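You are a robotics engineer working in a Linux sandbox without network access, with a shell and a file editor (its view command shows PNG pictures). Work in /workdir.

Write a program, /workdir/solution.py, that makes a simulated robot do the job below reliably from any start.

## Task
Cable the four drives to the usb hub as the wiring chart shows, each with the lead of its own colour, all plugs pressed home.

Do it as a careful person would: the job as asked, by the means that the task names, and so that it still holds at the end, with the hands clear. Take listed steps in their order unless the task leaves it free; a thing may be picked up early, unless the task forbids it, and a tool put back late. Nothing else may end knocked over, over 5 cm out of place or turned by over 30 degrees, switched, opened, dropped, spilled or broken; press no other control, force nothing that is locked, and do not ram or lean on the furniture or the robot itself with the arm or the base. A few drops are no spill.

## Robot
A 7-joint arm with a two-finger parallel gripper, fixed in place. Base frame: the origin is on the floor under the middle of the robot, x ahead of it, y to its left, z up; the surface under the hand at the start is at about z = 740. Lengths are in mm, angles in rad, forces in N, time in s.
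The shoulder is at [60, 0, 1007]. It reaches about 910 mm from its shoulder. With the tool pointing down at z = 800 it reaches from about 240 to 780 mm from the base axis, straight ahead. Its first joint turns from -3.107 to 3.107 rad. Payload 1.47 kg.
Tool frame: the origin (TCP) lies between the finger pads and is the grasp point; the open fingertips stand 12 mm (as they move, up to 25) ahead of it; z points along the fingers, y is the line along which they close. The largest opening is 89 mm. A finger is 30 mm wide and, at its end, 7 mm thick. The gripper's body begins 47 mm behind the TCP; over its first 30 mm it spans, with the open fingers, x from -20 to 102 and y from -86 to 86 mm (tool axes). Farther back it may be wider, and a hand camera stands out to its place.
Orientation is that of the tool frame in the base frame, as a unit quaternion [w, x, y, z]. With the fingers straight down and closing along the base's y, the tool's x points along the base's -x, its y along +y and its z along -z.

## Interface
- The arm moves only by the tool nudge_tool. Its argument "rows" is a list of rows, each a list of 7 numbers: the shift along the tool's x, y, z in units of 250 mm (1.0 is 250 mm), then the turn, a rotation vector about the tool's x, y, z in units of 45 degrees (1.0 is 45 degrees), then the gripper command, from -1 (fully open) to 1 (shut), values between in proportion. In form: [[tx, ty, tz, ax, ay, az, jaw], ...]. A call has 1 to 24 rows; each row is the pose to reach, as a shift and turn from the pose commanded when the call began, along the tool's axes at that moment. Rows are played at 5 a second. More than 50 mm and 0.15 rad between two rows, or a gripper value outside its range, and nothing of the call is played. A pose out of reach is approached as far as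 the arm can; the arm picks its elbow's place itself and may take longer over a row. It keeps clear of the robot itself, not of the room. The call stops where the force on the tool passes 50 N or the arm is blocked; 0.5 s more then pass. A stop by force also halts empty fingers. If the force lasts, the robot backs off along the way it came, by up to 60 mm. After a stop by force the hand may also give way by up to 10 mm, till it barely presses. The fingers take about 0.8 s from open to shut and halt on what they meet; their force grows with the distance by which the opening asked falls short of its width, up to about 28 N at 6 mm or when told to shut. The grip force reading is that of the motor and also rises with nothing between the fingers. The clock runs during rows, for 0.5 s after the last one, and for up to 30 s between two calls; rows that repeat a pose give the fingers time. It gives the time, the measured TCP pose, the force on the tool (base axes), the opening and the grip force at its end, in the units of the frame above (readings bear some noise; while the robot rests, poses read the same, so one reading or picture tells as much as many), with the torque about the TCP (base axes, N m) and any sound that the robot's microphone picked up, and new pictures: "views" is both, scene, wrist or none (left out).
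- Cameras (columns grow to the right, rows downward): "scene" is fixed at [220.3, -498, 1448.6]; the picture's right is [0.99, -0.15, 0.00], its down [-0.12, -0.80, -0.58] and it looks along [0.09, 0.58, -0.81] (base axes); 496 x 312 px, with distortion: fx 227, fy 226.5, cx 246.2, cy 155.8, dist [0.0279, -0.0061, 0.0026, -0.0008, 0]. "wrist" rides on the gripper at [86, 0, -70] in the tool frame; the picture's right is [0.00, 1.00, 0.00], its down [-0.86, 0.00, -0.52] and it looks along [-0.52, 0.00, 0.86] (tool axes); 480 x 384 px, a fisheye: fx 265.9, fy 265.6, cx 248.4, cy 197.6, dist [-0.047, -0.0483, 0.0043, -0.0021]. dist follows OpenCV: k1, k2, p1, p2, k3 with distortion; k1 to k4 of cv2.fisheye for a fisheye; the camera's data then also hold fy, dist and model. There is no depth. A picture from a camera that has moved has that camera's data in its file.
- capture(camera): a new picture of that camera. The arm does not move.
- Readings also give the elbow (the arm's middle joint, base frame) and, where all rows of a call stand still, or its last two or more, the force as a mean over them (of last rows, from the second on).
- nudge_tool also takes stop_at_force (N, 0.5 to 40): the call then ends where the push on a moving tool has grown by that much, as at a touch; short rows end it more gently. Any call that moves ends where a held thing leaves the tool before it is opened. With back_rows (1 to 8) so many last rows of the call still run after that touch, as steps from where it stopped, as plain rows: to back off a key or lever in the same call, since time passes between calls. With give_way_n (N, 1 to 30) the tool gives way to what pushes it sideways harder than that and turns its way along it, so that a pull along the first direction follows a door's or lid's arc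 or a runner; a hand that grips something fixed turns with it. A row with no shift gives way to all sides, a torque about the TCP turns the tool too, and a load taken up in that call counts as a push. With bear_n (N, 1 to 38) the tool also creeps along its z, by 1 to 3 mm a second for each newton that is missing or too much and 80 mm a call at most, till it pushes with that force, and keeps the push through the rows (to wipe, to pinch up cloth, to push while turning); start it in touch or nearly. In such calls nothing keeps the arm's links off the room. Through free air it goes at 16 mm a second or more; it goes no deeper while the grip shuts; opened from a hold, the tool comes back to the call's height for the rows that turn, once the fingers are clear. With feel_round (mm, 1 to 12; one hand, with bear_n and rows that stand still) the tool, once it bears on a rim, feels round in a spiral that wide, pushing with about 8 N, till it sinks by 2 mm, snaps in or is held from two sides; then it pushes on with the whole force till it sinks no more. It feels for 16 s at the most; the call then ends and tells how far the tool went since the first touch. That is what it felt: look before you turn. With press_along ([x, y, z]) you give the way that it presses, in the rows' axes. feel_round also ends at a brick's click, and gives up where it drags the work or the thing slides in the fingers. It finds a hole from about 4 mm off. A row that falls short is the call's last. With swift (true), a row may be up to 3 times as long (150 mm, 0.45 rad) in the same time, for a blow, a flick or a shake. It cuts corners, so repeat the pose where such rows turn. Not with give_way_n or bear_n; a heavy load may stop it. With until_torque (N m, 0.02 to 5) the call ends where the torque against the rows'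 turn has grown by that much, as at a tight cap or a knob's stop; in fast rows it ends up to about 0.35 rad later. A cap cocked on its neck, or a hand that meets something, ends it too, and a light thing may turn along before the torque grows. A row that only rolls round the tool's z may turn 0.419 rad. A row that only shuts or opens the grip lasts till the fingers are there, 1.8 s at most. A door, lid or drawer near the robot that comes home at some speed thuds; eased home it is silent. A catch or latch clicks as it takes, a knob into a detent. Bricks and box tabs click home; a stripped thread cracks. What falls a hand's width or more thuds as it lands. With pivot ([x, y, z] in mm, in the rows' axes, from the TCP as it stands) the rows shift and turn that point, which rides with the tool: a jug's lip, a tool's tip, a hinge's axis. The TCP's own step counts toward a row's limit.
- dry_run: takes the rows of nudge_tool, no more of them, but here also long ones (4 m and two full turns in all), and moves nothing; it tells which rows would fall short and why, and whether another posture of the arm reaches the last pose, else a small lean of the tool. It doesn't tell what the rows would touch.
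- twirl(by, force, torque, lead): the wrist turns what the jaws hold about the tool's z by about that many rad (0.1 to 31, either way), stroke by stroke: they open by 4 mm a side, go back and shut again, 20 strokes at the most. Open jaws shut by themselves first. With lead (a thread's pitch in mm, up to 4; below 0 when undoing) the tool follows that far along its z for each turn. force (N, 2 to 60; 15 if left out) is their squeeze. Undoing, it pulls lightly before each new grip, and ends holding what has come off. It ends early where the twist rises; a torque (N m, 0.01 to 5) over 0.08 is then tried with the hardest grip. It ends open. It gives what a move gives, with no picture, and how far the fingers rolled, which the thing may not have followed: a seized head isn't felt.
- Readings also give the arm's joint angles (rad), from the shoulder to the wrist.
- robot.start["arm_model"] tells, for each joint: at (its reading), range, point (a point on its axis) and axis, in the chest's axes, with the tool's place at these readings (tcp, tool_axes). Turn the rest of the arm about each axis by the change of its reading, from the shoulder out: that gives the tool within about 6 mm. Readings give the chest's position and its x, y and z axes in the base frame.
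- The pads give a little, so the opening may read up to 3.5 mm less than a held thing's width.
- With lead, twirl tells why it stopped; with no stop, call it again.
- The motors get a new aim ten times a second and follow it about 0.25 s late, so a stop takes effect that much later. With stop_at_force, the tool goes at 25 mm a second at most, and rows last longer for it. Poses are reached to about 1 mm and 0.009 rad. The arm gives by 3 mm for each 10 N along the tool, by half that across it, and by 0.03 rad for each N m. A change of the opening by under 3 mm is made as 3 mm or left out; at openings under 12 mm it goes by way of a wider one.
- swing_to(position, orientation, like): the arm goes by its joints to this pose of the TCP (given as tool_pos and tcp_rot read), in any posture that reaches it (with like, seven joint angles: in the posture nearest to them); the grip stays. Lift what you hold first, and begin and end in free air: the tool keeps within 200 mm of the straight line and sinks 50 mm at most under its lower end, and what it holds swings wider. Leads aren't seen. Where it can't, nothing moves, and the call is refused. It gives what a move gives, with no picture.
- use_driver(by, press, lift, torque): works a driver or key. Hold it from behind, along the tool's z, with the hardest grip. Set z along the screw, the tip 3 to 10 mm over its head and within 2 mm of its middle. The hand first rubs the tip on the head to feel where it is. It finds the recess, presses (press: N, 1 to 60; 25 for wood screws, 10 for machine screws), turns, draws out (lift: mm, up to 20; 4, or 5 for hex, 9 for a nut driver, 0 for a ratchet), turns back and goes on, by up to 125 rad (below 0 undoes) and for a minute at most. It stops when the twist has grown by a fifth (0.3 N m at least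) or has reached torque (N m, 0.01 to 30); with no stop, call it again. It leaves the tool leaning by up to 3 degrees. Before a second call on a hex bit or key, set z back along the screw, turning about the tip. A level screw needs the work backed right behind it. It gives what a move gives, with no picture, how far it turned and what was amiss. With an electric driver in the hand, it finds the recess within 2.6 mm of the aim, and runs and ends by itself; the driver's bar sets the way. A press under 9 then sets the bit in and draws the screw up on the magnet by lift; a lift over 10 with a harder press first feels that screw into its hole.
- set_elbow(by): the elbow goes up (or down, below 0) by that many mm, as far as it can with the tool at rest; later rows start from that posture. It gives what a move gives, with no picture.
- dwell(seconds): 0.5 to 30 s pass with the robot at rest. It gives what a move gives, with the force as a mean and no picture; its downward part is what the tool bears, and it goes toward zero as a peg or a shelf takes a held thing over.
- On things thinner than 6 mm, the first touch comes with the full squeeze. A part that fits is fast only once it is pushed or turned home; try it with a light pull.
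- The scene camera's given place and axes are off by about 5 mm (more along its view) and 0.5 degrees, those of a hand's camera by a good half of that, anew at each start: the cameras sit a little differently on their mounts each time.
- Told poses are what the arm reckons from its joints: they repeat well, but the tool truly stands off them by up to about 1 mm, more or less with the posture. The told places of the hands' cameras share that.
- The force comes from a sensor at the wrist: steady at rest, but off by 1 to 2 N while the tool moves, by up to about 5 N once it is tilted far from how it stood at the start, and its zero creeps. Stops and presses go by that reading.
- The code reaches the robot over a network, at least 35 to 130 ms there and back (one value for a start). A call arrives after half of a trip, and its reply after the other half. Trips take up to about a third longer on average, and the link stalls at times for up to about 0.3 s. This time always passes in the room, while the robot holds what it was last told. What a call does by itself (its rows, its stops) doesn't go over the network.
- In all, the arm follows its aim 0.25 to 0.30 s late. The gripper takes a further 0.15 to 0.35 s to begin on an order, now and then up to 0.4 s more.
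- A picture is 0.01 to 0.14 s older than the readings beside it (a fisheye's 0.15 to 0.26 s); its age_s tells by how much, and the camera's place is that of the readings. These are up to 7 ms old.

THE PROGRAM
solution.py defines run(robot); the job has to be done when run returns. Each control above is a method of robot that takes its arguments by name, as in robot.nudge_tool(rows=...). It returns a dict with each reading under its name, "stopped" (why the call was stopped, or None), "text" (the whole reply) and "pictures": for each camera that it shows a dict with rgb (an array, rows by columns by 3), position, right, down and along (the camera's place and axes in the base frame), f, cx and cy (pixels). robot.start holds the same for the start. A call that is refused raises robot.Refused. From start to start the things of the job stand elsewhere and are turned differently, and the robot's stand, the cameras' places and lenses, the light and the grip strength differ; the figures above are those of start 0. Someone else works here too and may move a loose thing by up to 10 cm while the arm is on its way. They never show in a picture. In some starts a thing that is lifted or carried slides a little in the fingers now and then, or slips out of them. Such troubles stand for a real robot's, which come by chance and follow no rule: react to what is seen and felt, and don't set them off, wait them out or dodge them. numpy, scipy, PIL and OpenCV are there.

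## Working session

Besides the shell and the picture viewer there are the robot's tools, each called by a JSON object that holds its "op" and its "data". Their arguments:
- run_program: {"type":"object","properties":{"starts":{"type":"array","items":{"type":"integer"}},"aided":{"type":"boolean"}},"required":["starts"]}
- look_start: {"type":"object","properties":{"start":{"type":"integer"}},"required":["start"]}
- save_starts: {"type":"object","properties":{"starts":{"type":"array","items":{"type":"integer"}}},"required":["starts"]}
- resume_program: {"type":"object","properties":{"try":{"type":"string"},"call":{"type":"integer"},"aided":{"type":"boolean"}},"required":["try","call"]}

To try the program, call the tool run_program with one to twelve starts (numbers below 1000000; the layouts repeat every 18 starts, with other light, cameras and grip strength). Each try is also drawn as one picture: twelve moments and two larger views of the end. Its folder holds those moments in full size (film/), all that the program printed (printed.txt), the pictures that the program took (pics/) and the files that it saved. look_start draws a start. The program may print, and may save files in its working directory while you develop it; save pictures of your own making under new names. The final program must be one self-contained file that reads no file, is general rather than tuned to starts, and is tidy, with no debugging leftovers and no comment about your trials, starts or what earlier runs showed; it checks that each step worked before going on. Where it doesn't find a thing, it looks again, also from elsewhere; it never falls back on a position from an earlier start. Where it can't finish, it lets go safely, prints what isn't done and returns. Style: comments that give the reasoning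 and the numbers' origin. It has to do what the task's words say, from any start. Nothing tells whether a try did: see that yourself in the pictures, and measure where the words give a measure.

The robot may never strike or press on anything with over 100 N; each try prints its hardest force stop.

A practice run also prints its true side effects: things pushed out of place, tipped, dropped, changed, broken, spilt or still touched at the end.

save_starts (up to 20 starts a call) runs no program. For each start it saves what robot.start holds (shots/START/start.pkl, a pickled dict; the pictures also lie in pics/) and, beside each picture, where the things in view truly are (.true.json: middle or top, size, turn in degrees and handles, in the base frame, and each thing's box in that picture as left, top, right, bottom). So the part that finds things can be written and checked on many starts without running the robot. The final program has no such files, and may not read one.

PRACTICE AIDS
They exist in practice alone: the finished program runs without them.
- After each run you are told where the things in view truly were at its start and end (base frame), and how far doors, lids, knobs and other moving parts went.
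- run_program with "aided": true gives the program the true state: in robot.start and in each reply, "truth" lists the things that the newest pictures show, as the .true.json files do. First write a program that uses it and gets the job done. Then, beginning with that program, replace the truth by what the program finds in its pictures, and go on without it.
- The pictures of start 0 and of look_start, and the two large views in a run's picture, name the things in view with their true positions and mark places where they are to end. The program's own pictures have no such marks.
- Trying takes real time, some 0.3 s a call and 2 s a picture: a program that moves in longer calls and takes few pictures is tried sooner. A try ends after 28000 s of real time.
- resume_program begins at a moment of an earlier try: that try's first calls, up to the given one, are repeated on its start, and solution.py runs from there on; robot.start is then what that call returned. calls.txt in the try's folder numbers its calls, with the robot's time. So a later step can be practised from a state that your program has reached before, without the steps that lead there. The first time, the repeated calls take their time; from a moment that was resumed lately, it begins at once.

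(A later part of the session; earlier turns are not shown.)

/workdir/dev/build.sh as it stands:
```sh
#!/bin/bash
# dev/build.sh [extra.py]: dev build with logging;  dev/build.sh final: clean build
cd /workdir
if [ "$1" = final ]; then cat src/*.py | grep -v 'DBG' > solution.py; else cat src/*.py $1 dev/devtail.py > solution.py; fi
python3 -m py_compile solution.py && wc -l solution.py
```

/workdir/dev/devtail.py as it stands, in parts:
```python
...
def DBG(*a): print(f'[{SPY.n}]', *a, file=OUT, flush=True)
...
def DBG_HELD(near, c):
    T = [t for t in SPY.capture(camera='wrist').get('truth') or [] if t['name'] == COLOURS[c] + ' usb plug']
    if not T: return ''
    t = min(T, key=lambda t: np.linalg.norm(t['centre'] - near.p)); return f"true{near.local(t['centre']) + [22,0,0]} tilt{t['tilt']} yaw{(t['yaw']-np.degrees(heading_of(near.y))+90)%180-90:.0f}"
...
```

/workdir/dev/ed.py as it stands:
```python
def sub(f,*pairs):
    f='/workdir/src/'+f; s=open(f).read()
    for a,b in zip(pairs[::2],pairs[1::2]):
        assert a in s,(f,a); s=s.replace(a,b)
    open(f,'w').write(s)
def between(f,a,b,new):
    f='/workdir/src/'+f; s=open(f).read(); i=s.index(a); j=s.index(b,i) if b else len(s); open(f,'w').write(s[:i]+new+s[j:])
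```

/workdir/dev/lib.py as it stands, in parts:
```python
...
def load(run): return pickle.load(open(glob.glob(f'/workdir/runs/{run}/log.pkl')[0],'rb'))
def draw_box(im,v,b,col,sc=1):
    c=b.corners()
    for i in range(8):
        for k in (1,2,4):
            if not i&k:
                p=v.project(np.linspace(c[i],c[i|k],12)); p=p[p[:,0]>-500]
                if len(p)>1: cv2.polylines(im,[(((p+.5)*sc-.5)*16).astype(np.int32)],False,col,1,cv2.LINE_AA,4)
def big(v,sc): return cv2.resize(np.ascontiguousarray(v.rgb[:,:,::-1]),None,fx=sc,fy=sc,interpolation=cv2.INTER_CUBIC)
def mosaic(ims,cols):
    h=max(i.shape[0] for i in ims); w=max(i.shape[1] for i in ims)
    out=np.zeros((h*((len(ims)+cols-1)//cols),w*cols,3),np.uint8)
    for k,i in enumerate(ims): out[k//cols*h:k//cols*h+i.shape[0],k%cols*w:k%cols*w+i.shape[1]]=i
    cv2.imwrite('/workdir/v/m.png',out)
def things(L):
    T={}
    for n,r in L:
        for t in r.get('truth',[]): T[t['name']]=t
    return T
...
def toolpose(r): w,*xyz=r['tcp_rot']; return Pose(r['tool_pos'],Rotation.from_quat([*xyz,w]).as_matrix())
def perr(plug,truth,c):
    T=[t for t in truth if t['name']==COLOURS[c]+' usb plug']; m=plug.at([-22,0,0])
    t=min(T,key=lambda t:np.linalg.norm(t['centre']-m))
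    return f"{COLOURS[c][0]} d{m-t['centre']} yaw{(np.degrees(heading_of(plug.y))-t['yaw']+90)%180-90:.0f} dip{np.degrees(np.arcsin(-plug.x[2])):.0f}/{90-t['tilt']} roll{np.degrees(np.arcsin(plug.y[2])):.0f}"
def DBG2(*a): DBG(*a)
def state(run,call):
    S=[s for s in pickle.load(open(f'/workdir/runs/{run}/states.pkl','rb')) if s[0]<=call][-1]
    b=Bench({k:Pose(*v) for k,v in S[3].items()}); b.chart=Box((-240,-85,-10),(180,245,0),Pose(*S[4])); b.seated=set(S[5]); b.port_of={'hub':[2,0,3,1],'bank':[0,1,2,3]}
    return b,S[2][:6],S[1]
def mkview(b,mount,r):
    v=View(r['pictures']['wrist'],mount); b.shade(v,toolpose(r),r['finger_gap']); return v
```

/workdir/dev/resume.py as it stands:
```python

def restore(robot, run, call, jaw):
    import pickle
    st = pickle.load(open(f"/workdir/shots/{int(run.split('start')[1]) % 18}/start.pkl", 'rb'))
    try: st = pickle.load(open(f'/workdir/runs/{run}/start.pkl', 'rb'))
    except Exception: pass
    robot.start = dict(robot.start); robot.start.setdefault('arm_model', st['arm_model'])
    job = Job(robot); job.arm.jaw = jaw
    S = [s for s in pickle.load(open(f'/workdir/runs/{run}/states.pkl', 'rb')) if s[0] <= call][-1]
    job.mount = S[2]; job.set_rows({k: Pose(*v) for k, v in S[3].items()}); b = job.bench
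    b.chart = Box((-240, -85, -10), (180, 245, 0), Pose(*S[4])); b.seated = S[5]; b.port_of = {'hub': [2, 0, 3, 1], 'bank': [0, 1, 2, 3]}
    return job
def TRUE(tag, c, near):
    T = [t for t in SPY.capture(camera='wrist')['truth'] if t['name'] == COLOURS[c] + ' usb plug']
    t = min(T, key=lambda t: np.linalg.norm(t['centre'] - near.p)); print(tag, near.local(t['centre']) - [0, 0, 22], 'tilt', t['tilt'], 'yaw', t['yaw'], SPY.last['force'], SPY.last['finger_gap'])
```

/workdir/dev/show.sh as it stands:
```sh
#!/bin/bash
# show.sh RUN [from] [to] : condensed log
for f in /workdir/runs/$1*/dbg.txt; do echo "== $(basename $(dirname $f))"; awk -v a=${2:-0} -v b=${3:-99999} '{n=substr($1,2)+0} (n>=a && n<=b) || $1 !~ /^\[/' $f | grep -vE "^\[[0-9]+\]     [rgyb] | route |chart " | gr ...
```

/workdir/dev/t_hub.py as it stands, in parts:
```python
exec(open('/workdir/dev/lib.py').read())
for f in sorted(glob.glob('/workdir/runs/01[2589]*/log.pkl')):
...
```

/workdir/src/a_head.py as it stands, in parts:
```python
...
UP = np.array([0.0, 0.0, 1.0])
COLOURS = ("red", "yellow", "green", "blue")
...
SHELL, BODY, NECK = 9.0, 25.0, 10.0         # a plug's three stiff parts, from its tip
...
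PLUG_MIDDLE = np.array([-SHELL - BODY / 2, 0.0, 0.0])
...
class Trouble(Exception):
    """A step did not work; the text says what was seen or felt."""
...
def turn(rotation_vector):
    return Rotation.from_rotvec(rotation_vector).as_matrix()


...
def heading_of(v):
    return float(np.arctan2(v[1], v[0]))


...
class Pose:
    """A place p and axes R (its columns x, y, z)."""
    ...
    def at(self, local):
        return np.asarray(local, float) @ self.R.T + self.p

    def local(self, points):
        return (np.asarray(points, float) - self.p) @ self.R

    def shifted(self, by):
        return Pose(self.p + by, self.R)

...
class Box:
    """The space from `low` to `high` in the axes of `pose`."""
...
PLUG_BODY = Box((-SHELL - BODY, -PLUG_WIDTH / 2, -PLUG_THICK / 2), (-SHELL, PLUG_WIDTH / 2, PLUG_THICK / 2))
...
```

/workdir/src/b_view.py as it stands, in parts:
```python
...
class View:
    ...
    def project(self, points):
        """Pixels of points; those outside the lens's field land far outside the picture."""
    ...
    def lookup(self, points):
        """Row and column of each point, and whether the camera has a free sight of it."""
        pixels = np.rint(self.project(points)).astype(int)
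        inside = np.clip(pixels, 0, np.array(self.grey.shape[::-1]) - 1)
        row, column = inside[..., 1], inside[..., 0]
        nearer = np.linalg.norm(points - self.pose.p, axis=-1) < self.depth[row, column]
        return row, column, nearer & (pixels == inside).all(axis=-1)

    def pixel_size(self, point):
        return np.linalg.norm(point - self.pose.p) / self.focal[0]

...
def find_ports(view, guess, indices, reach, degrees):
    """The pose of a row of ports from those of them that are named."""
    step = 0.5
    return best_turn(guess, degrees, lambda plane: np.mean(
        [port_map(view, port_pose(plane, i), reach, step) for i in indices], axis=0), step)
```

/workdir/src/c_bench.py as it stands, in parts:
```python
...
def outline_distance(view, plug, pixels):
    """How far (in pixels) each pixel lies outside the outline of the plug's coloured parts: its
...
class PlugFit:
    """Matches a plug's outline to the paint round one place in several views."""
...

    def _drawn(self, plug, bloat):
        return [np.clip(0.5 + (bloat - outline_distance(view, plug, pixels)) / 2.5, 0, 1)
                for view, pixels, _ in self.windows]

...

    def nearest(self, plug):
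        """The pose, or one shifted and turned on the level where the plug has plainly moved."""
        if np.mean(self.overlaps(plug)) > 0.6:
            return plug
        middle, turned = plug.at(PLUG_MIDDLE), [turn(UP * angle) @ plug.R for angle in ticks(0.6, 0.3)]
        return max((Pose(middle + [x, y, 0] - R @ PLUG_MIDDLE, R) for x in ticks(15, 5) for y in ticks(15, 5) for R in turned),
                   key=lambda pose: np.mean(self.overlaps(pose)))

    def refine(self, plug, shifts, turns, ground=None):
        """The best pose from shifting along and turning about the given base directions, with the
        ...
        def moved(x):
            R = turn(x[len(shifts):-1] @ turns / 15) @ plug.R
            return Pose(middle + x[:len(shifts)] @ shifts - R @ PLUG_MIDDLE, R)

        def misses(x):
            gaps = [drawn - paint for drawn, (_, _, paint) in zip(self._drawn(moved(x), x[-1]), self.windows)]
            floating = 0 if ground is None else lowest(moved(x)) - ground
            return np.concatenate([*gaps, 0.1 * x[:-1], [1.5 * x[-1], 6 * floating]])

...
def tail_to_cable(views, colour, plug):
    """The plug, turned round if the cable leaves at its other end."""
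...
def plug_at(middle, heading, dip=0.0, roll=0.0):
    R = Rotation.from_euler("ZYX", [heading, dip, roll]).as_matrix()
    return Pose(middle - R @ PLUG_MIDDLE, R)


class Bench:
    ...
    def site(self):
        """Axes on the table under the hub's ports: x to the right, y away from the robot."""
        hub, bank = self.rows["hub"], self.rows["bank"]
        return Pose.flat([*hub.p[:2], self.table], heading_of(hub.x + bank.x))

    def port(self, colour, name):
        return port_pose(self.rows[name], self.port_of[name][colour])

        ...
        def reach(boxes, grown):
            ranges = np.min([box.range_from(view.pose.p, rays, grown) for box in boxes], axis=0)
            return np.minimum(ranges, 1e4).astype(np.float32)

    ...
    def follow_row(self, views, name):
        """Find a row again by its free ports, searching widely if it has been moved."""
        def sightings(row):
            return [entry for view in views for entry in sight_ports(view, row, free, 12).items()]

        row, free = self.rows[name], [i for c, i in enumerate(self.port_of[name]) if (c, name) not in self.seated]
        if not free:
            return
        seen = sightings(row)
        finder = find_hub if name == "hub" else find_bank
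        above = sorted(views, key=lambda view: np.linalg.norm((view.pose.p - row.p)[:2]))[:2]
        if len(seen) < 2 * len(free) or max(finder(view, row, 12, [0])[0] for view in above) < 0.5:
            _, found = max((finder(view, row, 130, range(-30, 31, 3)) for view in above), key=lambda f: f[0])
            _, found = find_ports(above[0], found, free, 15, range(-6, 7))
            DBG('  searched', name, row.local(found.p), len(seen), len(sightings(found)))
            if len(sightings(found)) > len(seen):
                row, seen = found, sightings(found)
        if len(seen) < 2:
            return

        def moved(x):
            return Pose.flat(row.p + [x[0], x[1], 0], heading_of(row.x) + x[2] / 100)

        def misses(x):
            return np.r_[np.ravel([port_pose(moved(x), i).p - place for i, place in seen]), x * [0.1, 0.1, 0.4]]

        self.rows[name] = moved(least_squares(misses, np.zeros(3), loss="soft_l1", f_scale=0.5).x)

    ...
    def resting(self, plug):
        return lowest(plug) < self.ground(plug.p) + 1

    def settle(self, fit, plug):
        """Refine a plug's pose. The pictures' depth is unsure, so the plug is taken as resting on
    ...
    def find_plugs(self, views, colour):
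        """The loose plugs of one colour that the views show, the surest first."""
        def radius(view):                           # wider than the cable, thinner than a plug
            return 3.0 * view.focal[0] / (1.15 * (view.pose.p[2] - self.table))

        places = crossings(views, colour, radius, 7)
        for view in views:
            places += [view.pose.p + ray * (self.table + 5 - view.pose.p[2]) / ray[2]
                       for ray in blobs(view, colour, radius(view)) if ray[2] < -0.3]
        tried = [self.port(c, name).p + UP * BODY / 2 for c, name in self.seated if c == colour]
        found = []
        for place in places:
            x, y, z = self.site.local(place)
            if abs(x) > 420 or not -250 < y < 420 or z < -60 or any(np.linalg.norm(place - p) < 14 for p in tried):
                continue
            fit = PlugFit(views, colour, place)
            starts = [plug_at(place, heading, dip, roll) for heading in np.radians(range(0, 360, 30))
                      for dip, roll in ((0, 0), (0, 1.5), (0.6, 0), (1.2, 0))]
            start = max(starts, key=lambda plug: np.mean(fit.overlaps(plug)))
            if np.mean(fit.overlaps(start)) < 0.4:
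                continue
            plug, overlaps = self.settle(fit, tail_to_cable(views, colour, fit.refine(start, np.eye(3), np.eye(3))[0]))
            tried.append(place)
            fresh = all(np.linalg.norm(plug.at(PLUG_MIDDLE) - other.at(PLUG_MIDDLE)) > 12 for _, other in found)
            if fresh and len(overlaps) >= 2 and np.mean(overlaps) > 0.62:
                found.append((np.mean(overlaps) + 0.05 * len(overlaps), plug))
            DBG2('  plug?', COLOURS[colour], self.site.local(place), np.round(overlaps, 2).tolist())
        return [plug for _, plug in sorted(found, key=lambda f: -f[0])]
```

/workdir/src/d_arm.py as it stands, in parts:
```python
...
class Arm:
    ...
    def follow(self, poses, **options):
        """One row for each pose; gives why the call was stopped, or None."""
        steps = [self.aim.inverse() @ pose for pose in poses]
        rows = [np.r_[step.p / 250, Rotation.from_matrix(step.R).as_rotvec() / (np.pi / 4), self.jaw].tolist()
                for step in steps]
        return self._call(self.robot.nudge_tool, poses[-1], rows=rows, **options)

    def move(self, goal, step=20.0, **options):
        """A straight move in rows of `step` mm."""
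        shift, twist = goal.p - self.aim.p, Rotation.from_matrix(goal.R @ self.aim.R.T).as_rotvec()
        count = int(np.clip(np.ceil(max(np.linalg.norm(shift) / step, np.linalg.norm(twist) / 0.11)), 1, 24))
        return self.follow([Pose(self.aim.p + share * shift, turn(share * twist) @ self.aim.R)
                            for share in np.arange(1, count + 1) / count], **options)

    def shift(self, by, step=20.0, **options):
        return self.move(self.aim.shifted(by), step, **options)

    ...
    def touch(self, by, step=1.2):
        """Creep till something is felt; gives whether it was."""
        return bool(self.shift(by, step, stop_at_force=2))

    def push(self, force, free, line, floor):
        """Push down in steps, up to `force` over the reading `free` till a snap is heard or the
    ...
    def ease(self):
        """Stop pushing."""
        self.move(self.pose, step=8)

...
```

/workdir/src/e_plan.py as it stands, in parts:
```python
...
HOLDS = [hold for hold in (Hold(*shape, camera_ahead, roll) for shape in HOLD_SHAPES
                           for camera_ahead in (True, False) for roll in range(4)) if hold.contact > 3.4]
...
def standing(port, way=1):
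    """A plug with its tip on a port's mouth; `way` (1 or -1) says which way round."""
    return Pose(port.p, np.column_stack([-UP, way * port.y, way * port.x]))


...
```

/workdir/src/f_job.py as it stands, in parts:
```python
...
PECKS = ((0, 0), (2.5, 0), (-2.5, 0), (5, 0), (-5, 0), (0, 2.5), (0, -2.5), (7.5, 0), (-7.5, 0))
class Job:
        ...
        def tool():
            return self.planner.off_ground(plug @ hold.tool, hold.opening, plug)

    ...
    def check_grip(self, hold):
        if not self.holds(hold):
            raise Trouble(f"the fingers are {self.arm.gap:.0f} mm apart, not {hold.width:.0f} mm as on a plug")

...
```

```bash
cd /workdir && export OMP_NUM_THREADS=1 && python3 - <<'E'
exec(open('dev/ed.py').read())
between('c_bench.py','        seen = sightings(row)\n','        if len(seen) < 2:\n','''        seen = sightings(row)
        finder = find_hub if name == "hub" else find_bank
        above = sorted(views, key=lambda view: np.linalg.norm((view.pose.p - row.p)[:2]))[:2]
        score, found = max((finder(view, row, 130, range(-30, 31, 3)) for view in above), key=lambda f: f[0])
        if score > max(0.5, *(finder(view, row, 9, [0])[0] + 0.1 for view in above)):
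            _, found = find_ports(above[0], found, free, 15, range(-6, 7))
            DBG('  searched', name, row.local(found.p), len(seen), len(sightings(found)))
            if len(sightings(found)) >= len(seen):
                row, seen = found, sightings(found)
''')
between('c_bench.py','    def _drawn','    def nearest','''    def _outside(self, plug, bloat):
        return [outline_distance(view, plug, pixels) - bloat for view, pixels, _ in self.windows]

    @staticmethod
    def _drawn(outside):
        return np.clip(0.5 - outside / 2.5, 0, 1)

    def overlaps(self, plug, bloat=0.0):
        """Shared area over joint area, for each view that has either. Paint that lies over 5 mm
        off is taken for the lead's own cable."""
        shares = []
        for outside, (view, _, paint) in zip(self._outside(plug, bloat), self.windows):
            drawn, paint = self._drawn(outside), paint * (outside < 5 / view.pixel_size(plug.p))
            joint = np.maximum(drawn, paint).sum()
            if joint > 60:
                shares.append(np.minimum(drawn, paint).sum() / joint)
        return shares or [0.0]

''')
sub('c_bench.py','gaps = [drawn - paint for drawn, (_, _, paint) in zip(self._drawn(moved(x), x[-1]), self.windows)]',
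'gaps = [self._drawn(outside) - paint for outside, (_, _, paint) in zip(self._outside(moved(x), x[-1]), self.windows)]',
'''        tried = [self.port(c, name).p + UP * BODY / 2 for c, name in self.seated if c == colour]
        found = []
''','''        taken = [self.port(c, name).p + UP * BODY / 2 for c, name in self.seated if c == colour]
        tried, found = list(taken), []
''',
'''            fresh = all(np.linalg.norm(plug.at(PLUG_MIDDLE) - other.at(PLUG_MIDDLE)) > 12 for _, other in found)
            if fresh and len(overlaps) >= 2 and np.mean(overlaps) > 0.62:
                found.append((np.mean(overlaps) + 0.05 * len(overlaps), plug))
''','''            fresh = all(np.linalg.norm(plug.at(PLUG_MIDDLE) - p) > 14 for p in taken)
            if fresh and len(overlaps) >= 2 and np.mean(overlaps) > 0.64:
                found.append((np.mean(overlaps) + 0.05 * len(overlaps), plug))
                taken.append(plug.at(PLUG_MIDDLE))
''')
E
time python3 dev/ev.py '01[89]*' 1
```

```text
off 019_start0 128 green [ 1.2 -1.8  3.6] 13 90
false 019_start0 128 blue [ 53.  90. 113.]
off 019_start0 204 blue [3.  0.6 3.9] -4 56
miss 019_start2 177 green [-110.  262.    4.] 90
miss 019_start2 229 green [-110.  262.    4.] 90
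miss 019_start3 59 green [-85. -84.   3.] 90
miss 019_start3 116 green [-85. -84.   3.] 90
miss 019_start3 141 green [-85. -84.   3.] 90
miss 019_start3 206 green [-85. -84.   3.] 90
miss 019_start3 315 green [-85. -84.   3.] 90
30 surveys 198 of 208 sd [0.7 0.9 0.3] dip errs [-2, -1, 0, -2, -6, -1, -1, -1, -1, -1, -3, -2, -1, -1, -2, -2, -2, -2, -3, -3]
real	1m14.622s
user	2m23.127s
sys	0m1.202s
```

```bash
cd /workdir && export OMP_NUM_THREADS=1 && cat > dev/crop.py <<'E'
# crop.py RUN CALL colour x y z(site) [half_mm]: crops of the survey's views round a place, with found plugs
exec(open('/workdir/dev/lib.py').read())
ims=[]
for spec in sys.argv[1:]:
    run,call,c,x,y,z=spec.split(','); call=int(call); c='rygb'.index(c)
    L=load(run); b,mount,k=state(run,call); views=[mkview(b,mount,r) for n,r in L[k-6:k]]
    VERB=True; P=b.find_plugs(views,c); VERB=False; pt=b.site.at([float(x),float(y),float(z)])
    for v in views:
        im=big(v,3)
        for p in P: draw_box(im,v,Box(PLUG_BODY.low,PLUG_BODY.high,p),(255,255,255),3)
        u=v.project(pt)*3
        ims.append(cv2.warpAffine(im,np.float32([[1,0,130-u[0]],[0,1,130-u[1]]]),(260,260)))
mosaic(ims,6)
E
python3 dev/crop.py 019_start0,128,b,53,100,113 019_start2,177,g,-110,262,4
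```

```text
  plug? blue [203.3 -40.3  13.2] [0.68, 0.8, 0.8]
  plug? blue [ 74.5  98.6 114.3] [0.75, 0.54]
  plug? blue [ 79.3 -26.4   5. ] [0.0]
  plug? blue [79.1 49.6  5. ] [0.44]
  plug? green [-110.3  259.9    4.1] [0.62, 0.64, 0.63, 0.58, 0.59]
  plug? green [-123.8  -47.7    2.5] [0.83, 0.79, 0.75, 0.53]
  plug? green [-120.5  -49.5  -12.2] [0.73, 0.68, 0.67, 0.5]
```

View /workdir/v/m.png

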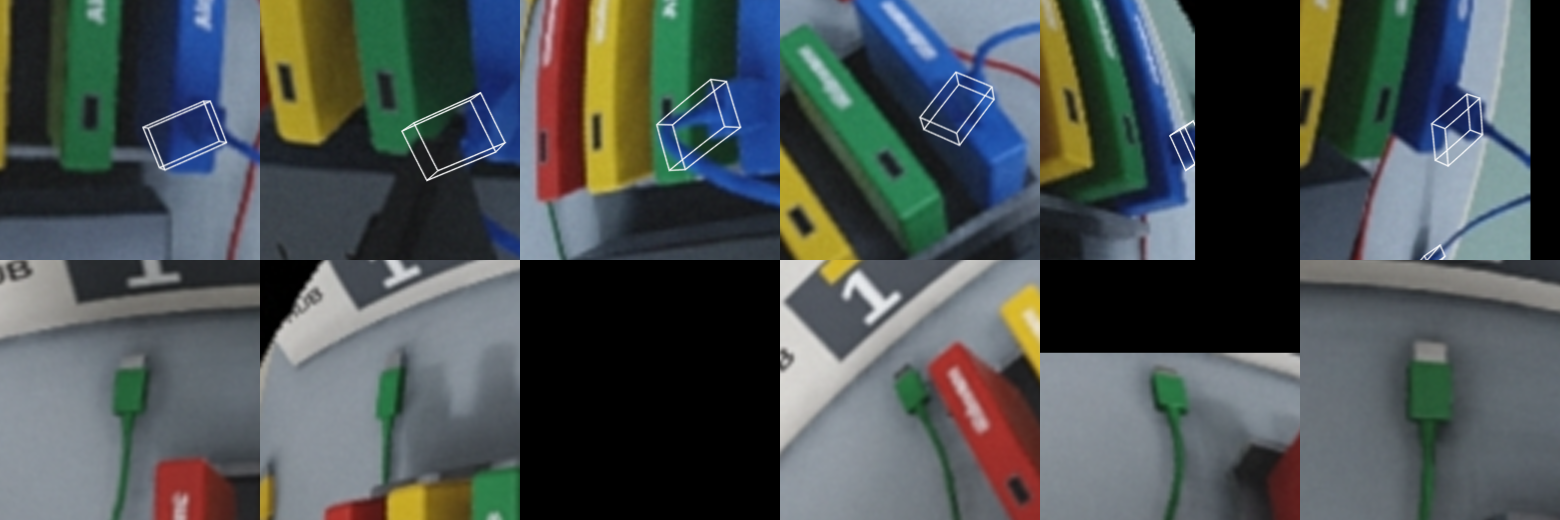

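```bash
cd /workdir && export OMP_NUM_THREADS=1 && cat > /tmp/a.py <<'E'
exec(open('/workdir/dev/lib.py').read())
run,call='019_start2',177; L=load(run); b,mount,k=state(run,call); views=[mkview(b,mount,r) for n,r in L[k-6:k]]
pt=b.site.at([-110,262,4]); ims=[];ims2=[]
fit=PlugFit(views,2,pt); p,o=fit.refine(plug_at(pt,heading_of(b.site.y)),np.eye(3),np.eye(3)); print(o,b.site.local(p.at(PLUG_MIDDLE)),p.x)
for v in views:
    u=v.project(pt)*3; M=np.float32([[1,0,130-u[0]],[0,1,130-u[1]]])
    im=cv2.resize(np.dstack([v.paint[...,2]*255]*3).astype(np.uint8),None,fx=3,fy=3); draw_box(im,v,Box(PLUG_BODY.low,PLUG_BODY.high,p),(0,0,255),3)
    ims.append(cv2.warpAffine(im,M,(260,260)))
    r,c,s=v.lookup(pt); print(v.rgb[r,c],v.paint[r,c,2])
mosaic(ims,6)
E
python3 /tmp/a.py
```

```text
[0.8785278523239016, 0.8397249102061195, 0.8289124750309264, 0.8229382236696295, 0.8565667735928665] [-110.7  261.1    3.3] [0.7 0.7 0. ]
[ 37 100  58] 1.0
[ 43 114  68] 1.0
[0 0 0] 0.0
[ 38 103  58] 1.0
[ 42 119  67] 1.0
[41 90 54] 0.92345333
```

View /workdir/v/m.png

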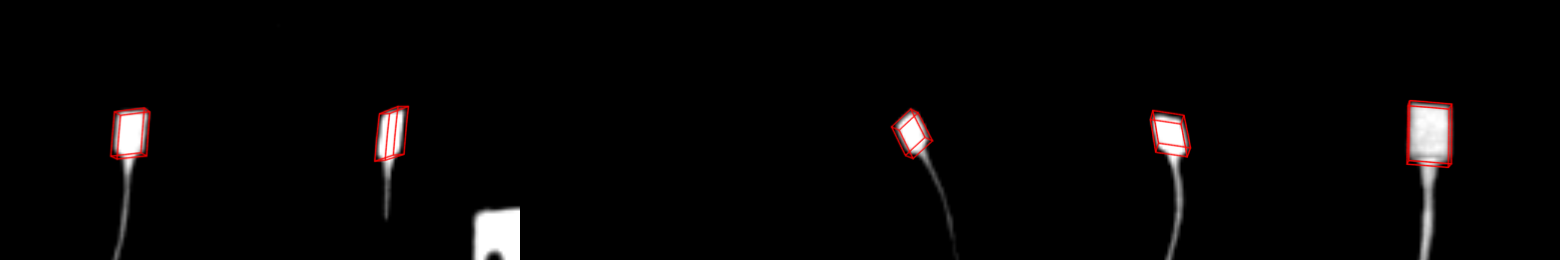

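```bash
cd /workdir && export OMP_NUM_THREADS=1 && python3 - <<'E'
exec(open('dev/ed.py').read())
between('c_bench.py','        taken = [self.port(c, name).p',None,'''        taken = [self.port(c, name).p + UP * z for c, name in self.seated if c == colour for z in (10, 28)]
        tried, found = list(taken), []
        for place in places:
            x, y, z = self.site.local(place)
            if abs(x) > 420 or not -250 < y < 420 or z < -60 or any(np.linalg.norm(place - p) < 14 for p in tried):
                continue
            fit = PlugFit(views, colour, place)
            starts = [max((plug_at(place, heading, dip, roll) for heading in np.radians(range(0, 360, 30))), key=fit.score)
                      for dip, roll in ((0, 0), (0, 1.5), (0.6, 0), (1.2, 0))]
            if max(map(fit.score, starts)) < 0.4:
                continue
            plug, _ = max((fit.refine(start, np.eye(3), np.eye(3)) for start in (starts[0], max(starts[1:], key=fit.score))),
                          key=lambda result: np.mean(result[1]))
            plug, overlaps = self.settle(fit, tail_to_cable(views, colour, plug))
            tried.append(place)
            fresh = all(np.linalg.norm(plug.at(PLUG_MIDDLE) - p) > 14 for p in taken)
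            if fresh and len(overlaps) >= (2 if self.resting(plug) else 3) and np.mean(overlaps) > 0.64:
                found.append((np.mean(overlaps) + 0.05 * len(overlaps), plug))
                taken.append(plug.at(PLUG_MIDDLE))
            DBG2('  plug?', COLOURS[colour], self.site.local(place), np.round(overlaps, 2).tolist())
        return [plug for _, plug in sorted(found, key=lambda f: -f[0])]


''')
sub('c_bench.py','''    def nearest(self''','''    def score(self, plug):
        return np.mean(self.overlaps(plug))

    def nearest(self''','if np.mean(self.overlaps(plug)) > 0.6:','if self.score(plug) > 0.6:','key=lambda pose: np.mean(self.overlaps(pose)))','key=self.score)')
E
time python3 dev/ev.py '01[589]_start[0125689]*' 2
cat > dev/t_roll.py <<'E'
# in-hand pose from the hover picture
exec(open('/workdir/dev/lib.py').read()); import re
for f in sorted(glob.glob(f'/workdir/runs/{sys.argv[1]}/dbg.txt')):
    run=f.split('/')[-2]; L=dict(load(run))
    for line in open(f):
        m=re.match(r'\[(\d+)\] DO (\w+) (\w+) (\S+)',line)
        if m: c=COLOURS.index(m[2]); hold=[h for h in HOLDS if h.name==m[4]]; name=m[3]
        m=re.match(r'\[(\d+)\]\s+port seen',line)
        if m and hold:
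            h=hold[0]; r=L[m[1]]; b,mount,k=state(run,int(m[1])); v=mkview(b,mount,r); tool=toolpose(r); p=tool@h.plug
            T=[t for t in r['truth'] if t['name']==COLOURS[c]+' usb plug']
            if not T: continue
            t=min(T,key=lambda t:np.linalg.norm(t['centre']-p.p))
            fit=PlugFit([v],c,p.at(PLUG_MIDDLE)); out=[]
            for r0 in (-0.15,0.15):
                q,o=fit.refine(p@Pose(np.zeros(3),turn([r0,0,0])),np.eye(3),np.eye(3))
                e=np.degrees(Rotation.from_matrix(p.R.T@q.R).as_rotvec()); out.append(f"{e} d{p.local(q.at([-22,0,0]))+[22,0,0]} {np.mean(o):.3f}")
            print(run,m[1],COLOURS[c][0]+name[0],h,'true roll',round(-((t['yaw']-np.degrees(heading_of(p.y))+90)%180-90)),'tilt',t['tilt'],p.local(t['centre'])+[22,0,0],'|',*out)
E
python3 dev/t_roll.py '01[89]*'
```

```text
miss 015_start1 166 yellow [-172.  213.    3.] 90
miss 015_start1 166 green [-121.  215.    3.] 90
miss 015_start1 166 blue [-51.  11.  59.] 71
off 015_start6 225 yellow [ 1.9 -0.  -3.1] -18 72
miss 015_start8 361 yellow [  3. 144.  33.] 32
24 surveys 162 of 167 sd [0.9 1.3 0.3] dip errs [-2, -4, -4, -5, -2, 0, -3, -1, -1, -2, -3]
019_start0 98 bb N58/4a0 true roll 0 tilt 1 [ 0.7 -0.9  0.8] | [ 0.  42.4 -7.2] d[10.   0.6 -9.9] 0.761 [ 1.3 47.  -6.4] d[10.8  0.3 -9.6] 0.785
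019_start0 230 bh N0/4b0 true roll 12 tilt 4 [ 3.1  0.2 -0.7] | [-1.7 20.7  8. ] d[ 2.  -7.9  2.4] 0.000 [ 3.5 16.7  3. ] d[ 1.3 -7.2  1.2] 0.000
019_start2 92 bb N58/4a0 true roll 1 tilt 0 [ 0.1  0.2 -0.7] | [-3.2 45.  -4.8] d[ 7.4  0.9 -5.6] 0.613 [-3.2 43.9 -5.3] d[ 7.2  1.1 -5.7] 0.604
019_start3 86 bb N58/4a0 true roll 0 tilt 1 [ 0.1 -0.5  0.2] | [-11.7  47.1  -3.5] d[2.3 1.5 0. ] 0.221 [-5.1 50.4 -4.7] d[ 7.2  0.6 -7.7] 0.274
019_start3 229 bh N0/4b0 true roll 7 tilt 1 [ 1.4  0.  -0.6] | [ 5.5  8.3 -8. ] d[  1.7 -11.2   1.5] 0.000 [12.6  6.8 -6.1] d[  1.9 -10.9   2.2] 0.000
019_start3 286 yb N52/4a0 true roll -1 tilt 1 [-0.2  0.7 -0.4] | [ -9.3 -21.    7.4] d[  4.1  -1.  -10.2] 0.689 [25.5  2.1 11.4] d[  5.   -1.1 -15.6] 0.722
019_start3 338 yh N45/4a0 true roll 0 tilt 2 [ 0.1 -0.2 -1.5] | [-8.2 46.5 -6. ] d[ 3.8  0.9 -7.5] 0.697 [ 11.1 -52.5  -3.6] d[  2.8   1.3 -14.2] 0.679
019_start8 93 bb N58/4a0 true roll 0 tilt 1 [ 0.3  0.7 -0.4] | [ 3.7 45.9  6.5] d[ 8.1 -0.2 -6. ] 0.527 [ 4.  44.   6.7] d[ 8.4 -0.2 -7.3] 0.518
019_start8 228 bh N45/21a0 true roll 2 tilt 4 [ 1.5 -0.5 -2.8] | [-13.2  -1.6  -1.2] d[ 1.5 -0.8 -2. ] 0.804 [11.4 -3.1  0.1] d[ 1.1 -0.4 -1. ] 0.802
real	0m59.078s
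user	1m55.782s
sys	0m0.880s
```

```bash
cd /workdir && export OMP_NUM_THREADS=1 && cat > dev/pics.py <<'E'
# pics.py scale cols crop RUN:n,n RUN:n ...
exec(open('/workdir/dev/lib.py').read())
sc,cols=float(sys.argv[1]),int(sys.argv[2]); crop=[int(v) for v in sys.argv[3].split(',')] if sys.argv[3]!='-' else None; ims=[]
for spec in sys.argv[4:]:
    run,ns=spec.split(':'); L=load(run)
    for n in ns.split(','):
        a,b=(n.split('-')*2)[:2]
        for k,r in L:
            if int(a)<=int(k)<=int(b):
                im=np.ascontiguousarray(list(r['pictures'].values())[0]['rgb'][:,:,::-1])
                if crop: im=im[crop[1]:crop[3],crop[0]:crop[2]]
                im=cv2.resize(im,None,fx=sc,fy=sc,interpolation=cv2.INTER_CUBIC); cv2.putText(im,run[9:]+':'+k,(5,20),0,0.6,(0,0,255),2); ims.append(im)
mosaic(ims,cols)
E
python3 dev/pics.py 2 4 150,130,350,330 019_start0:98,230 019_start3:229,338 019_start8:228,93 019_start3:286
```

```text
(no output)
```

View /workdir/v/m.png

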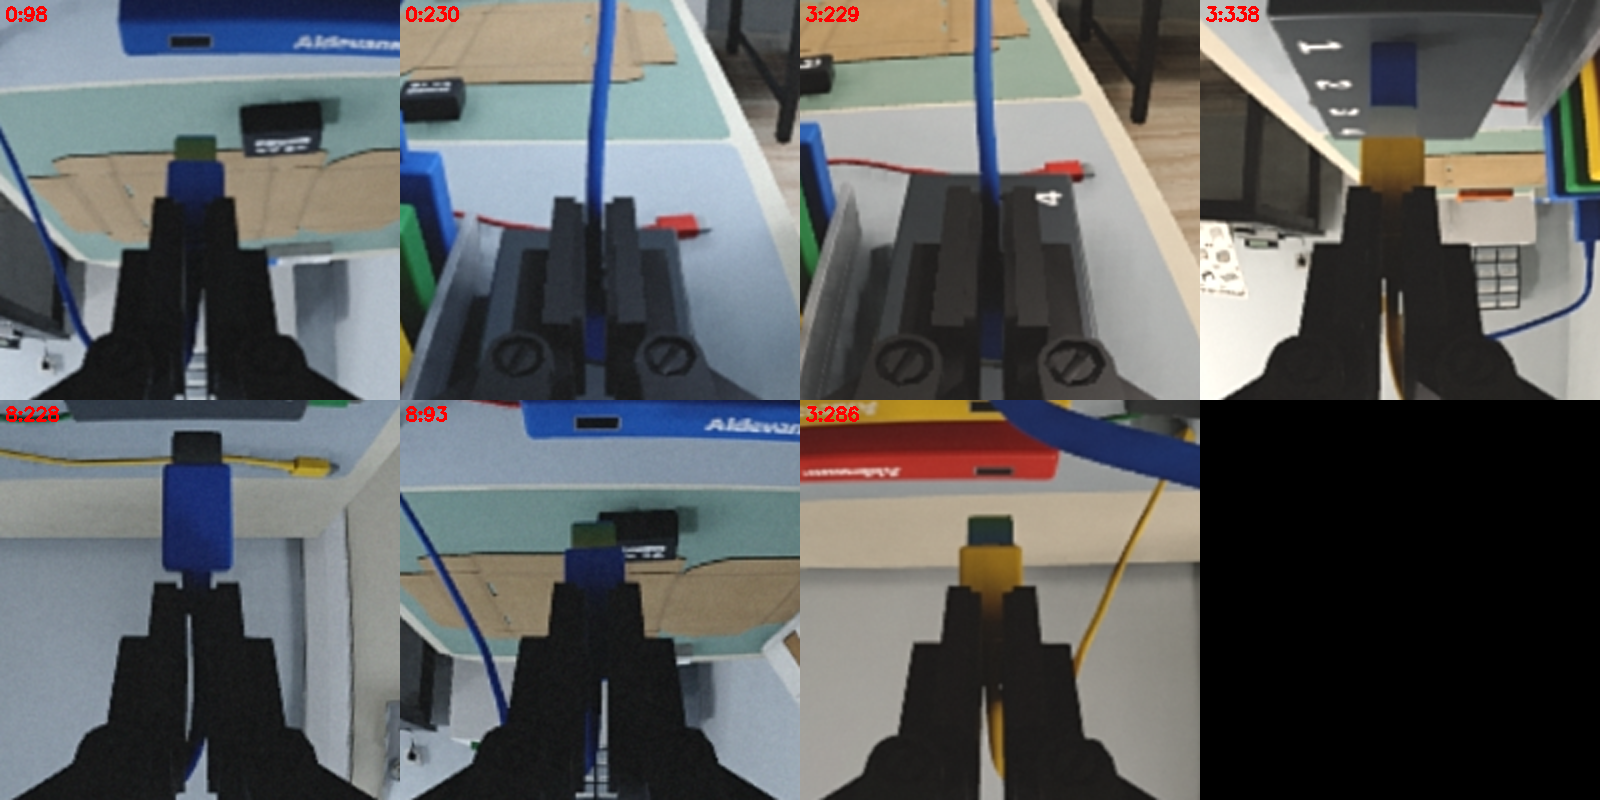

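```bash
cd /workdir && export OMP_NUM_THREADS=1 && python3 - <<'E'
exec(open('dev/ed.py').read())
between('f_job.py','        self.arm.snapped = False\n        for offset in PECKS','    def let_go','''        for offset in PECKS:
            # A tip that is off along the row is so in part because the plug is tilted in the fingers.
            tilt = turn(-port.y * offset[0] / 80)
            DBG('  peck', offset)
            if self.peck(hold, port, Pose(port.at([*offset, 0]) + tilt @ (tool.p - port.p), tilt @ tool.R)):
                self.bench.seated.add((colour, name))
                return
            DBG('     ', DBG_HELD(standing(port), colour))
        raise Trouble(f"the {COLOURS[colour]} plug did not go home")

    def peck(self, hold, port, aim):
        """One try at a port, on whose mouth the tip should stand with the hand at `aim`. Gives
        whether the plug snapped home; if not, it is lifted again."""
        arm = self.arm
        arm.snapped = False
        arm.move(aim.shifted(UP * 6), step=4, stop_at_force=4)
        arm.reach(Pose([*aim.p[:2], max(aim.p[2] + 6, arm.pose.p[2] + 1)], aim.R))
        self.check_grip(hold)
        free = arm.force
        arm.touch(aim.p - UP * 10 - arm.pose.p)
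        touched = arm.pose.p
        DBG('    touch', (touched - aim.p) @ port.R, 'free', free)

        def sinks(force, depth):
            arm.push(force, free, touched, aim.p[2] - SHELL - 5)
            DBG('    ', force, 'sink', round(touched[2] - arm.pose.p[2], 1), (arm.force - free) @ port.R, arm.gap, arm.snapped)
            return touched[2] - arm.pose.p[2] > depth or touched[2] < aim.p[2] - 3

        if not sinks(9, 0.7):                       # the cable may have twisted the plug across the slot
            arm.follow([Pose(port.p + R @ (arm.aim.p - port.p), R @ arm.aim.R)
                        for R in turn(np.outer(0.28 * np.sin(np.arange(1, 17) * np.pi / 8), UP))])
        # A tip on the rim does not sink, so it is pressed no harder.
        if sinks(12, 0.8) and sinks(22, 1.3) and sinks(32, 3):
            sinks(42, 0)
        arm.ease()
        if not arm.snapped:
            arm.shift(UP * (aim.p[2] + 6 - arm.pose.p[2]), step=3, stop_at_force=6)
        return arm.snapped

''')
E
cat > dev/x1.py <<'E'
exec(open('/workdir/dev/resume.py').read())
def run(robot):
    job=restore(robot,'019_start0',230,1.0); port=job.bench.port(3,'hub'); hold=[h for h in HOLDS if h.name=='N0/4b0'][0]
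    tool=job.arm.pose.shifted(-UP*35)
    for offset in PECKS[:5]:
        tilt = turn(-port.y * offset[0] / 80); DBG('peck',offset)
        ok=job.peck(hold, port, Pose(port.at([*offset, 0]) + tilt @ (tool.p - port.p), tilt @ tool.R))
        DBG(DBG_HELD(standing(port),3))
        if ok: break
E
dev/build.sh dev/x1.py; dev/show.sh 019_start0 229 270; sed -n 228,232p runs/019_start0/calls.txt | cut -c1-100
```

```text
1532 solution.py
== 019_start0
[230] port seen 0.66 [-0.1 -0.2 0. ] held err[-2.4 -0.2 0.3] tdip86 dip90 roll0
[233] peck (0, 0) touch [0.2 0.1 1.8] free [-1.1 -2.3 -3.1]
[234] 12 sink 0.2 [-1.6 -2.3 11.7] 5.5 False
[235] true[0.4 -0.8 -0.3] tilt4 yaw-12
[241] peck (2.5, 0) touch [-0.4 -0.1 1.7] free [-0.8 -2.7 -3.6]
[242] 12 sink 0.2 [-1.1 -1.3 10.9] 5.5 False
[243] true[0.4 -0.1 1.8] tilt6 yaw-12
[248] peck (-2.5, 0) touch [0. -0.5 0.7] free [-0.9 -2.3 -3.4]
[249] 12 sink 0.4 [-0.1 -1.2 11. ] 5.5 False
[250] true[1.4 -0.1 -1. ] tilt3 yaw-13
[257] peck (5, 0) touch [-0. 0.4 1.8] free [-1.5 -2.5 -3.6]
[258] 12 sink 0.1 [-2.3 0.3 11.1] 5.5 False
[259] true[0.4 0.6 3.9] tilt8 yaw-13
[265] peck (-5, 0) touch [0.3 -0.1 1.7] free [-1.4 -2.3 -3. ]
[267] 12 sink 0.2 [-1.1 -1.5 13.1] 5.5 False
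[268] true[0.4 -0.8 -3.2] tilt1 yaw-14
228 300.6 s swing_to
229 302.8 s swing_to
230 302.9 s capture
231 305.2 s nudge_tool
232 306.0 s nudge_tool
```

{"op": "resume_program", "data": {"try": "019_start0", "call": 230, "aided": true}}

```text
start 0: the program ran to its end; ended at 372 s after 49 calls; force stops 0; side effects: wire blue lead a is still touched; picture: runs/020_start0/film.png
truly, at the start (base frame, mm): red usb lead middle [381.0, -289.0, 743.0]; red usb plug middle [270.0, -180.0, 744.0], turned -130.0 degrees; red usb plug middle [509.0, -378.0, 744.0], turned -130.0 degrees; yellow usb lead middle [614.0, -19.0, 743.0]; yellow usb plug middle [524.0, 108.0, 744.0], turned -149.0 degrees; yellow usb plug middle [682.0, -159.0, 744.0], turned -149.0 degrees; green usb lead middle [555.0, -93.0, 743.0]; green usb plug middle [447.0, 18.0, 744.0], turned -141.0 degrees; green usb plug middle [644.0, -221.0, 744.0], turned -141.0 degrees; blue usb lead middle [322.0, -333.0, 743.0]; blue usb plug middle [206.0, -229.0, 744.0], turned -127.0 degrees; blue usb plug middle [453.0, -416.0, 744.0], turned -127.0 degrees; usb hub middle [405.0, -122.0, 764.0], turned -135.0 degrees; drive bank middle [480.0, -233.0, 785.0], turned -139.0 degrees
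truly, at the end (base frame, mm): red usb lead middle [381.0, -289.0, 743.0]; red usb plug middle [271.0, -180.0, 744.0], turned -129.0 degrees; red usb plug middle [509.0, -378.0, 744.0], turned -130.0 degrees; yellow usb lead middle [614.0, -19.0, 743.0]; yellow usb plug middle [682.0, -159.0, 744.0], turned -149.0 degrees; green usb lead middle [555.0, -93.0, 743.0]; green usb plug middle [447.0, 18.0, 744.0], turned -141.0 degrees; green usb plug middle [644.0, -221.0, 744.0], turned -141.0 degrees; blue usb lead middle [390.0, -173.0, 904.0]; blue usb plug middle [423.0, -101.0, 819.0], turned 116.0 degrees; blue usb plug middle [411.0, -250.0, 843.0], turned -50.0 degrees; usb hub middle [405.0, -122.0, 764.0], turned -135.0 degrees; drive bank middle [480.0, -233.0, 785.0], turned -139.0 degrees; power pack middle [297.0, -438.0, 753.0], turned -41.0 degrees; wiring chart middle [688.0, -421.0, 873.0], turned -130.0 degrees; brown card box left front ear middle [122.0, -372.0, 741.0], turned to -0.0 degrees (shut 90.0, open 0.0)
truly, parts that move: brown card box left front ear turns from 90 (shut) to 0 (open) degrees: -0 at the start, -0 to -0 on the way, -0 at the end; door lever turns from 0 (shut) to 40 (open) degrees: -0 at the start, -0 to -0 on the way, -0 at the end; brown card box left side turns from 90 (shut) to 0 (open) degrees: 0 at the start, 0 to 0 on the way, 0 at the end; brown card box left back ear turns from 90 (shut) to 0 (open) degrees: 0 at the start, 0 to 0 on the way, 0 at the end; brown card box left lid wing turns from 90 (shut) to 0 (open) degrees: 0 at the start, 0 to 0 on the way, 0 at the end
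real 210 cpu 1
```

```bash
cd /workdir && dev/show.sh 020
```

```text
== 020_start0
[0] peck (0, 0)
[3] touch [0.2 -0.2 1.8] free [-0.8 -2.3 -3.2]
[4] 9 sink 0.2 [-1.3 -2.8 11.7] 5.9 False
[6] 12 sink 2.4 [1.1 -0.4 16.2] 5.5 False
[7] 22 sink 3.2 [0.2 -0.1 23.2] 5.5 False
[8] 32 sink 4.8 [-0.2 -1.9 31.7] 5.5 False
[9] 42 sink 5.1 [-2.8 -3.8 45.2] 5.5 False
[12] true[-8.6 -0.1 -1. ] tilt3 yaw-21
[12] peck (2.5, 0)
[17] touch [-0.1 0.4 -2.3] free [-0.6 -2.5 -3.4]
[18] 9 sink 0.2 [-0.7 -2.4 10.7] 5.5 False
[19] 12 sink 0.8 [0.3 -2. 10.6] 5.5 False
[22] true[-7.6 0.6 -0.3] tilt1 yaw-17
[22] peck (-2.5, 0)
[26] touch [0.3 -0.5 -2.3] free [-1.1 -2.8 -3.4]
[27] 9 sink 0.1 [-0.9 -2.9 12. ] 5.5 False
[28] 12 sink 0.2 [-1.3 -2.1 13.7] 5.5 False
[31] true[-7.6 0.6 -4.6] tilt3 yaw-18
[31] peck (5, 0)
[36] touch [-0. -0.1 -2.2] free [-1.1 -2.1 -3.5]
[37] 9 sink 0.2 [-1.2 -1.6 11.2] 5.5 False
[38] 12 sink 0.8 [-2.1 -0.3 12.4] 5.5 False
[41] true[-7.6 0.6 -0.3] tilt0 yaw-18
[41] peck (-5, 0)
[44] touch [0.4 -0.1 -2.1] free [-0.9 -2.2 -2.8]
[45] 9 sink 0.1 [-0.8 -1.8 11.9] 5.5 False
[46] 12 sink 0.4 [-0.8 -1.6 13.6] 5.5 False
[49] true[-8.6 1.3 -6.7] tilt7 yaw-19
```

```bash
cd /workdir && export OMP_NUM_THREADS=1 && cat > /tmp/a.py <<'E'
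exec(open('/workdir/dev/lib.py').read())
for run in ['019_start0','019_start2','015_start5','015_start6']:
    L=load(run); b,m,k=state(run,10**6); T=things(L[:25]); print(run)
    for n,t in T.items():
        if 'usb' in n or 'centre' not in t: continue
        p=b.site.local(t['centre'])
        if abs(p[0])<650 and -300<p[1]<500 and p[2]>-10 and 'box' not in n: print('  ',n,p.round(),t.get('size'))
    print('  base',b.site.local([0,0,740]).round())
E
python3 /tmp/a.py; dev/show.sh 019_start2 150 160; sed -n '/^15[2-8] /p' runs/019_start2/trace.txt | cut -c1-190
```

```text
019_start0
   drive bank [ 21. 136.  45.] [176.0, 124.0, 90.0]
   power pack [295. 160.  13.] [60.0, 42.0, 26.0]
   wiring chart [ -2. 415. 133.] [420.0, 193.0, 265.0]
  base [ 212. -363.   -0.]
019_start2
   drive bank [ -4. 149.  45.] [176.0, 124.0, 90.0]
   door lever [-533. -263.  281.] None
   power pack [297. 151.  13.] [60.0, 42.0, 26.0]
   wiring chart [-10. 400. 133.] [420.0, 193.0, 265.0]
  base [ 135. -416.   -0.]
015_start5
   drive bank [  1. 147.  45.] [176.0, 124.0, 90.0]
   power pack [300. 156.  13.] [60.0, 42.0, 26.0]
   wiring chart [ 22. 404. 133.] [420.0, 193.0, 265.0]
  base [  70. -422.   -0.]
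015_start6
   drive bank [  4. 138.  45.] [176.0, 124.0, 90.0]
   power pack [302. 138.  13.] [60.0, 42.0, 26.0]
   wiring chart [-18. 436. 133.] [420.0, 193.0, 265.0]
   door lever [-526. -284.  281.] None
  base [  94. -479.   -0.]
== 019_start2
[152] SURVEY t 205.1 hub [193.8 397. 788.1] -42.6 bank [291.4 502.9 830.1] ['bb']
[152] choices 2.7 yb254 N52/4a0; 4.4 yh254 N52/4a0; 4.9 yh-98 N45/4a0; 4.9 yb-98 None; 5.2 yb254 None; 5.6 yb-98 N45/4a0;
[152] DO yellow bank N52/4a0 direct way 1
[157] TROUBLE the robot refused a move: it found no way there; nothing moved it found no way there; nothing moved
153 nudge t=213.4 p=[369.5, 262.8, 955.0] F=[-0.3, 0.1, 0.1] T=[-0.01, -0.03, -0.01] gap=27.6 q=[0.7, -0.3, -0.0, 2.5, 0.0, 0.8, -0.1]  
154 swing t=214.7 p=[333.1, 301.3, 959.3] F=[-0.1, -0.1, 0.3] T=[0.01, -0.01, 0.0] gap=27.6 q=[0.8, -0.3, 0.0, 2.5, 0.0, 0.8, 0.0]  
155 swing t=216.7 p=[254.3, 448.2, 917.1] F=[-0.3, 0.1, 0.1] T=[-0.01, -0.04, -0.01] gap=27.6 q=[1.8, -0.1, -0.6, 2.3, -0.3, 0.6, 0.7]  
156 swing t=217.8 p=[234.8, 485.2, 905.9] F=[-0.7, 0.3, 0.5] T=[-0.05, -0.07, -0.03] gap=27.6 q=[2.1, 0.1, -0.8, 2.3, -0.3, 0.5, 0.9]  
157 swing t=219.2 p=[214.5, 522.2, 895.4] F=[-1.0, 0.0, 0.3] T=[-0.01, -0.11, -0.04] gap=27.6 q=[2.4, 0.2, -1.0, 2.3, -0.3, 0.3, 0.9]  
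```

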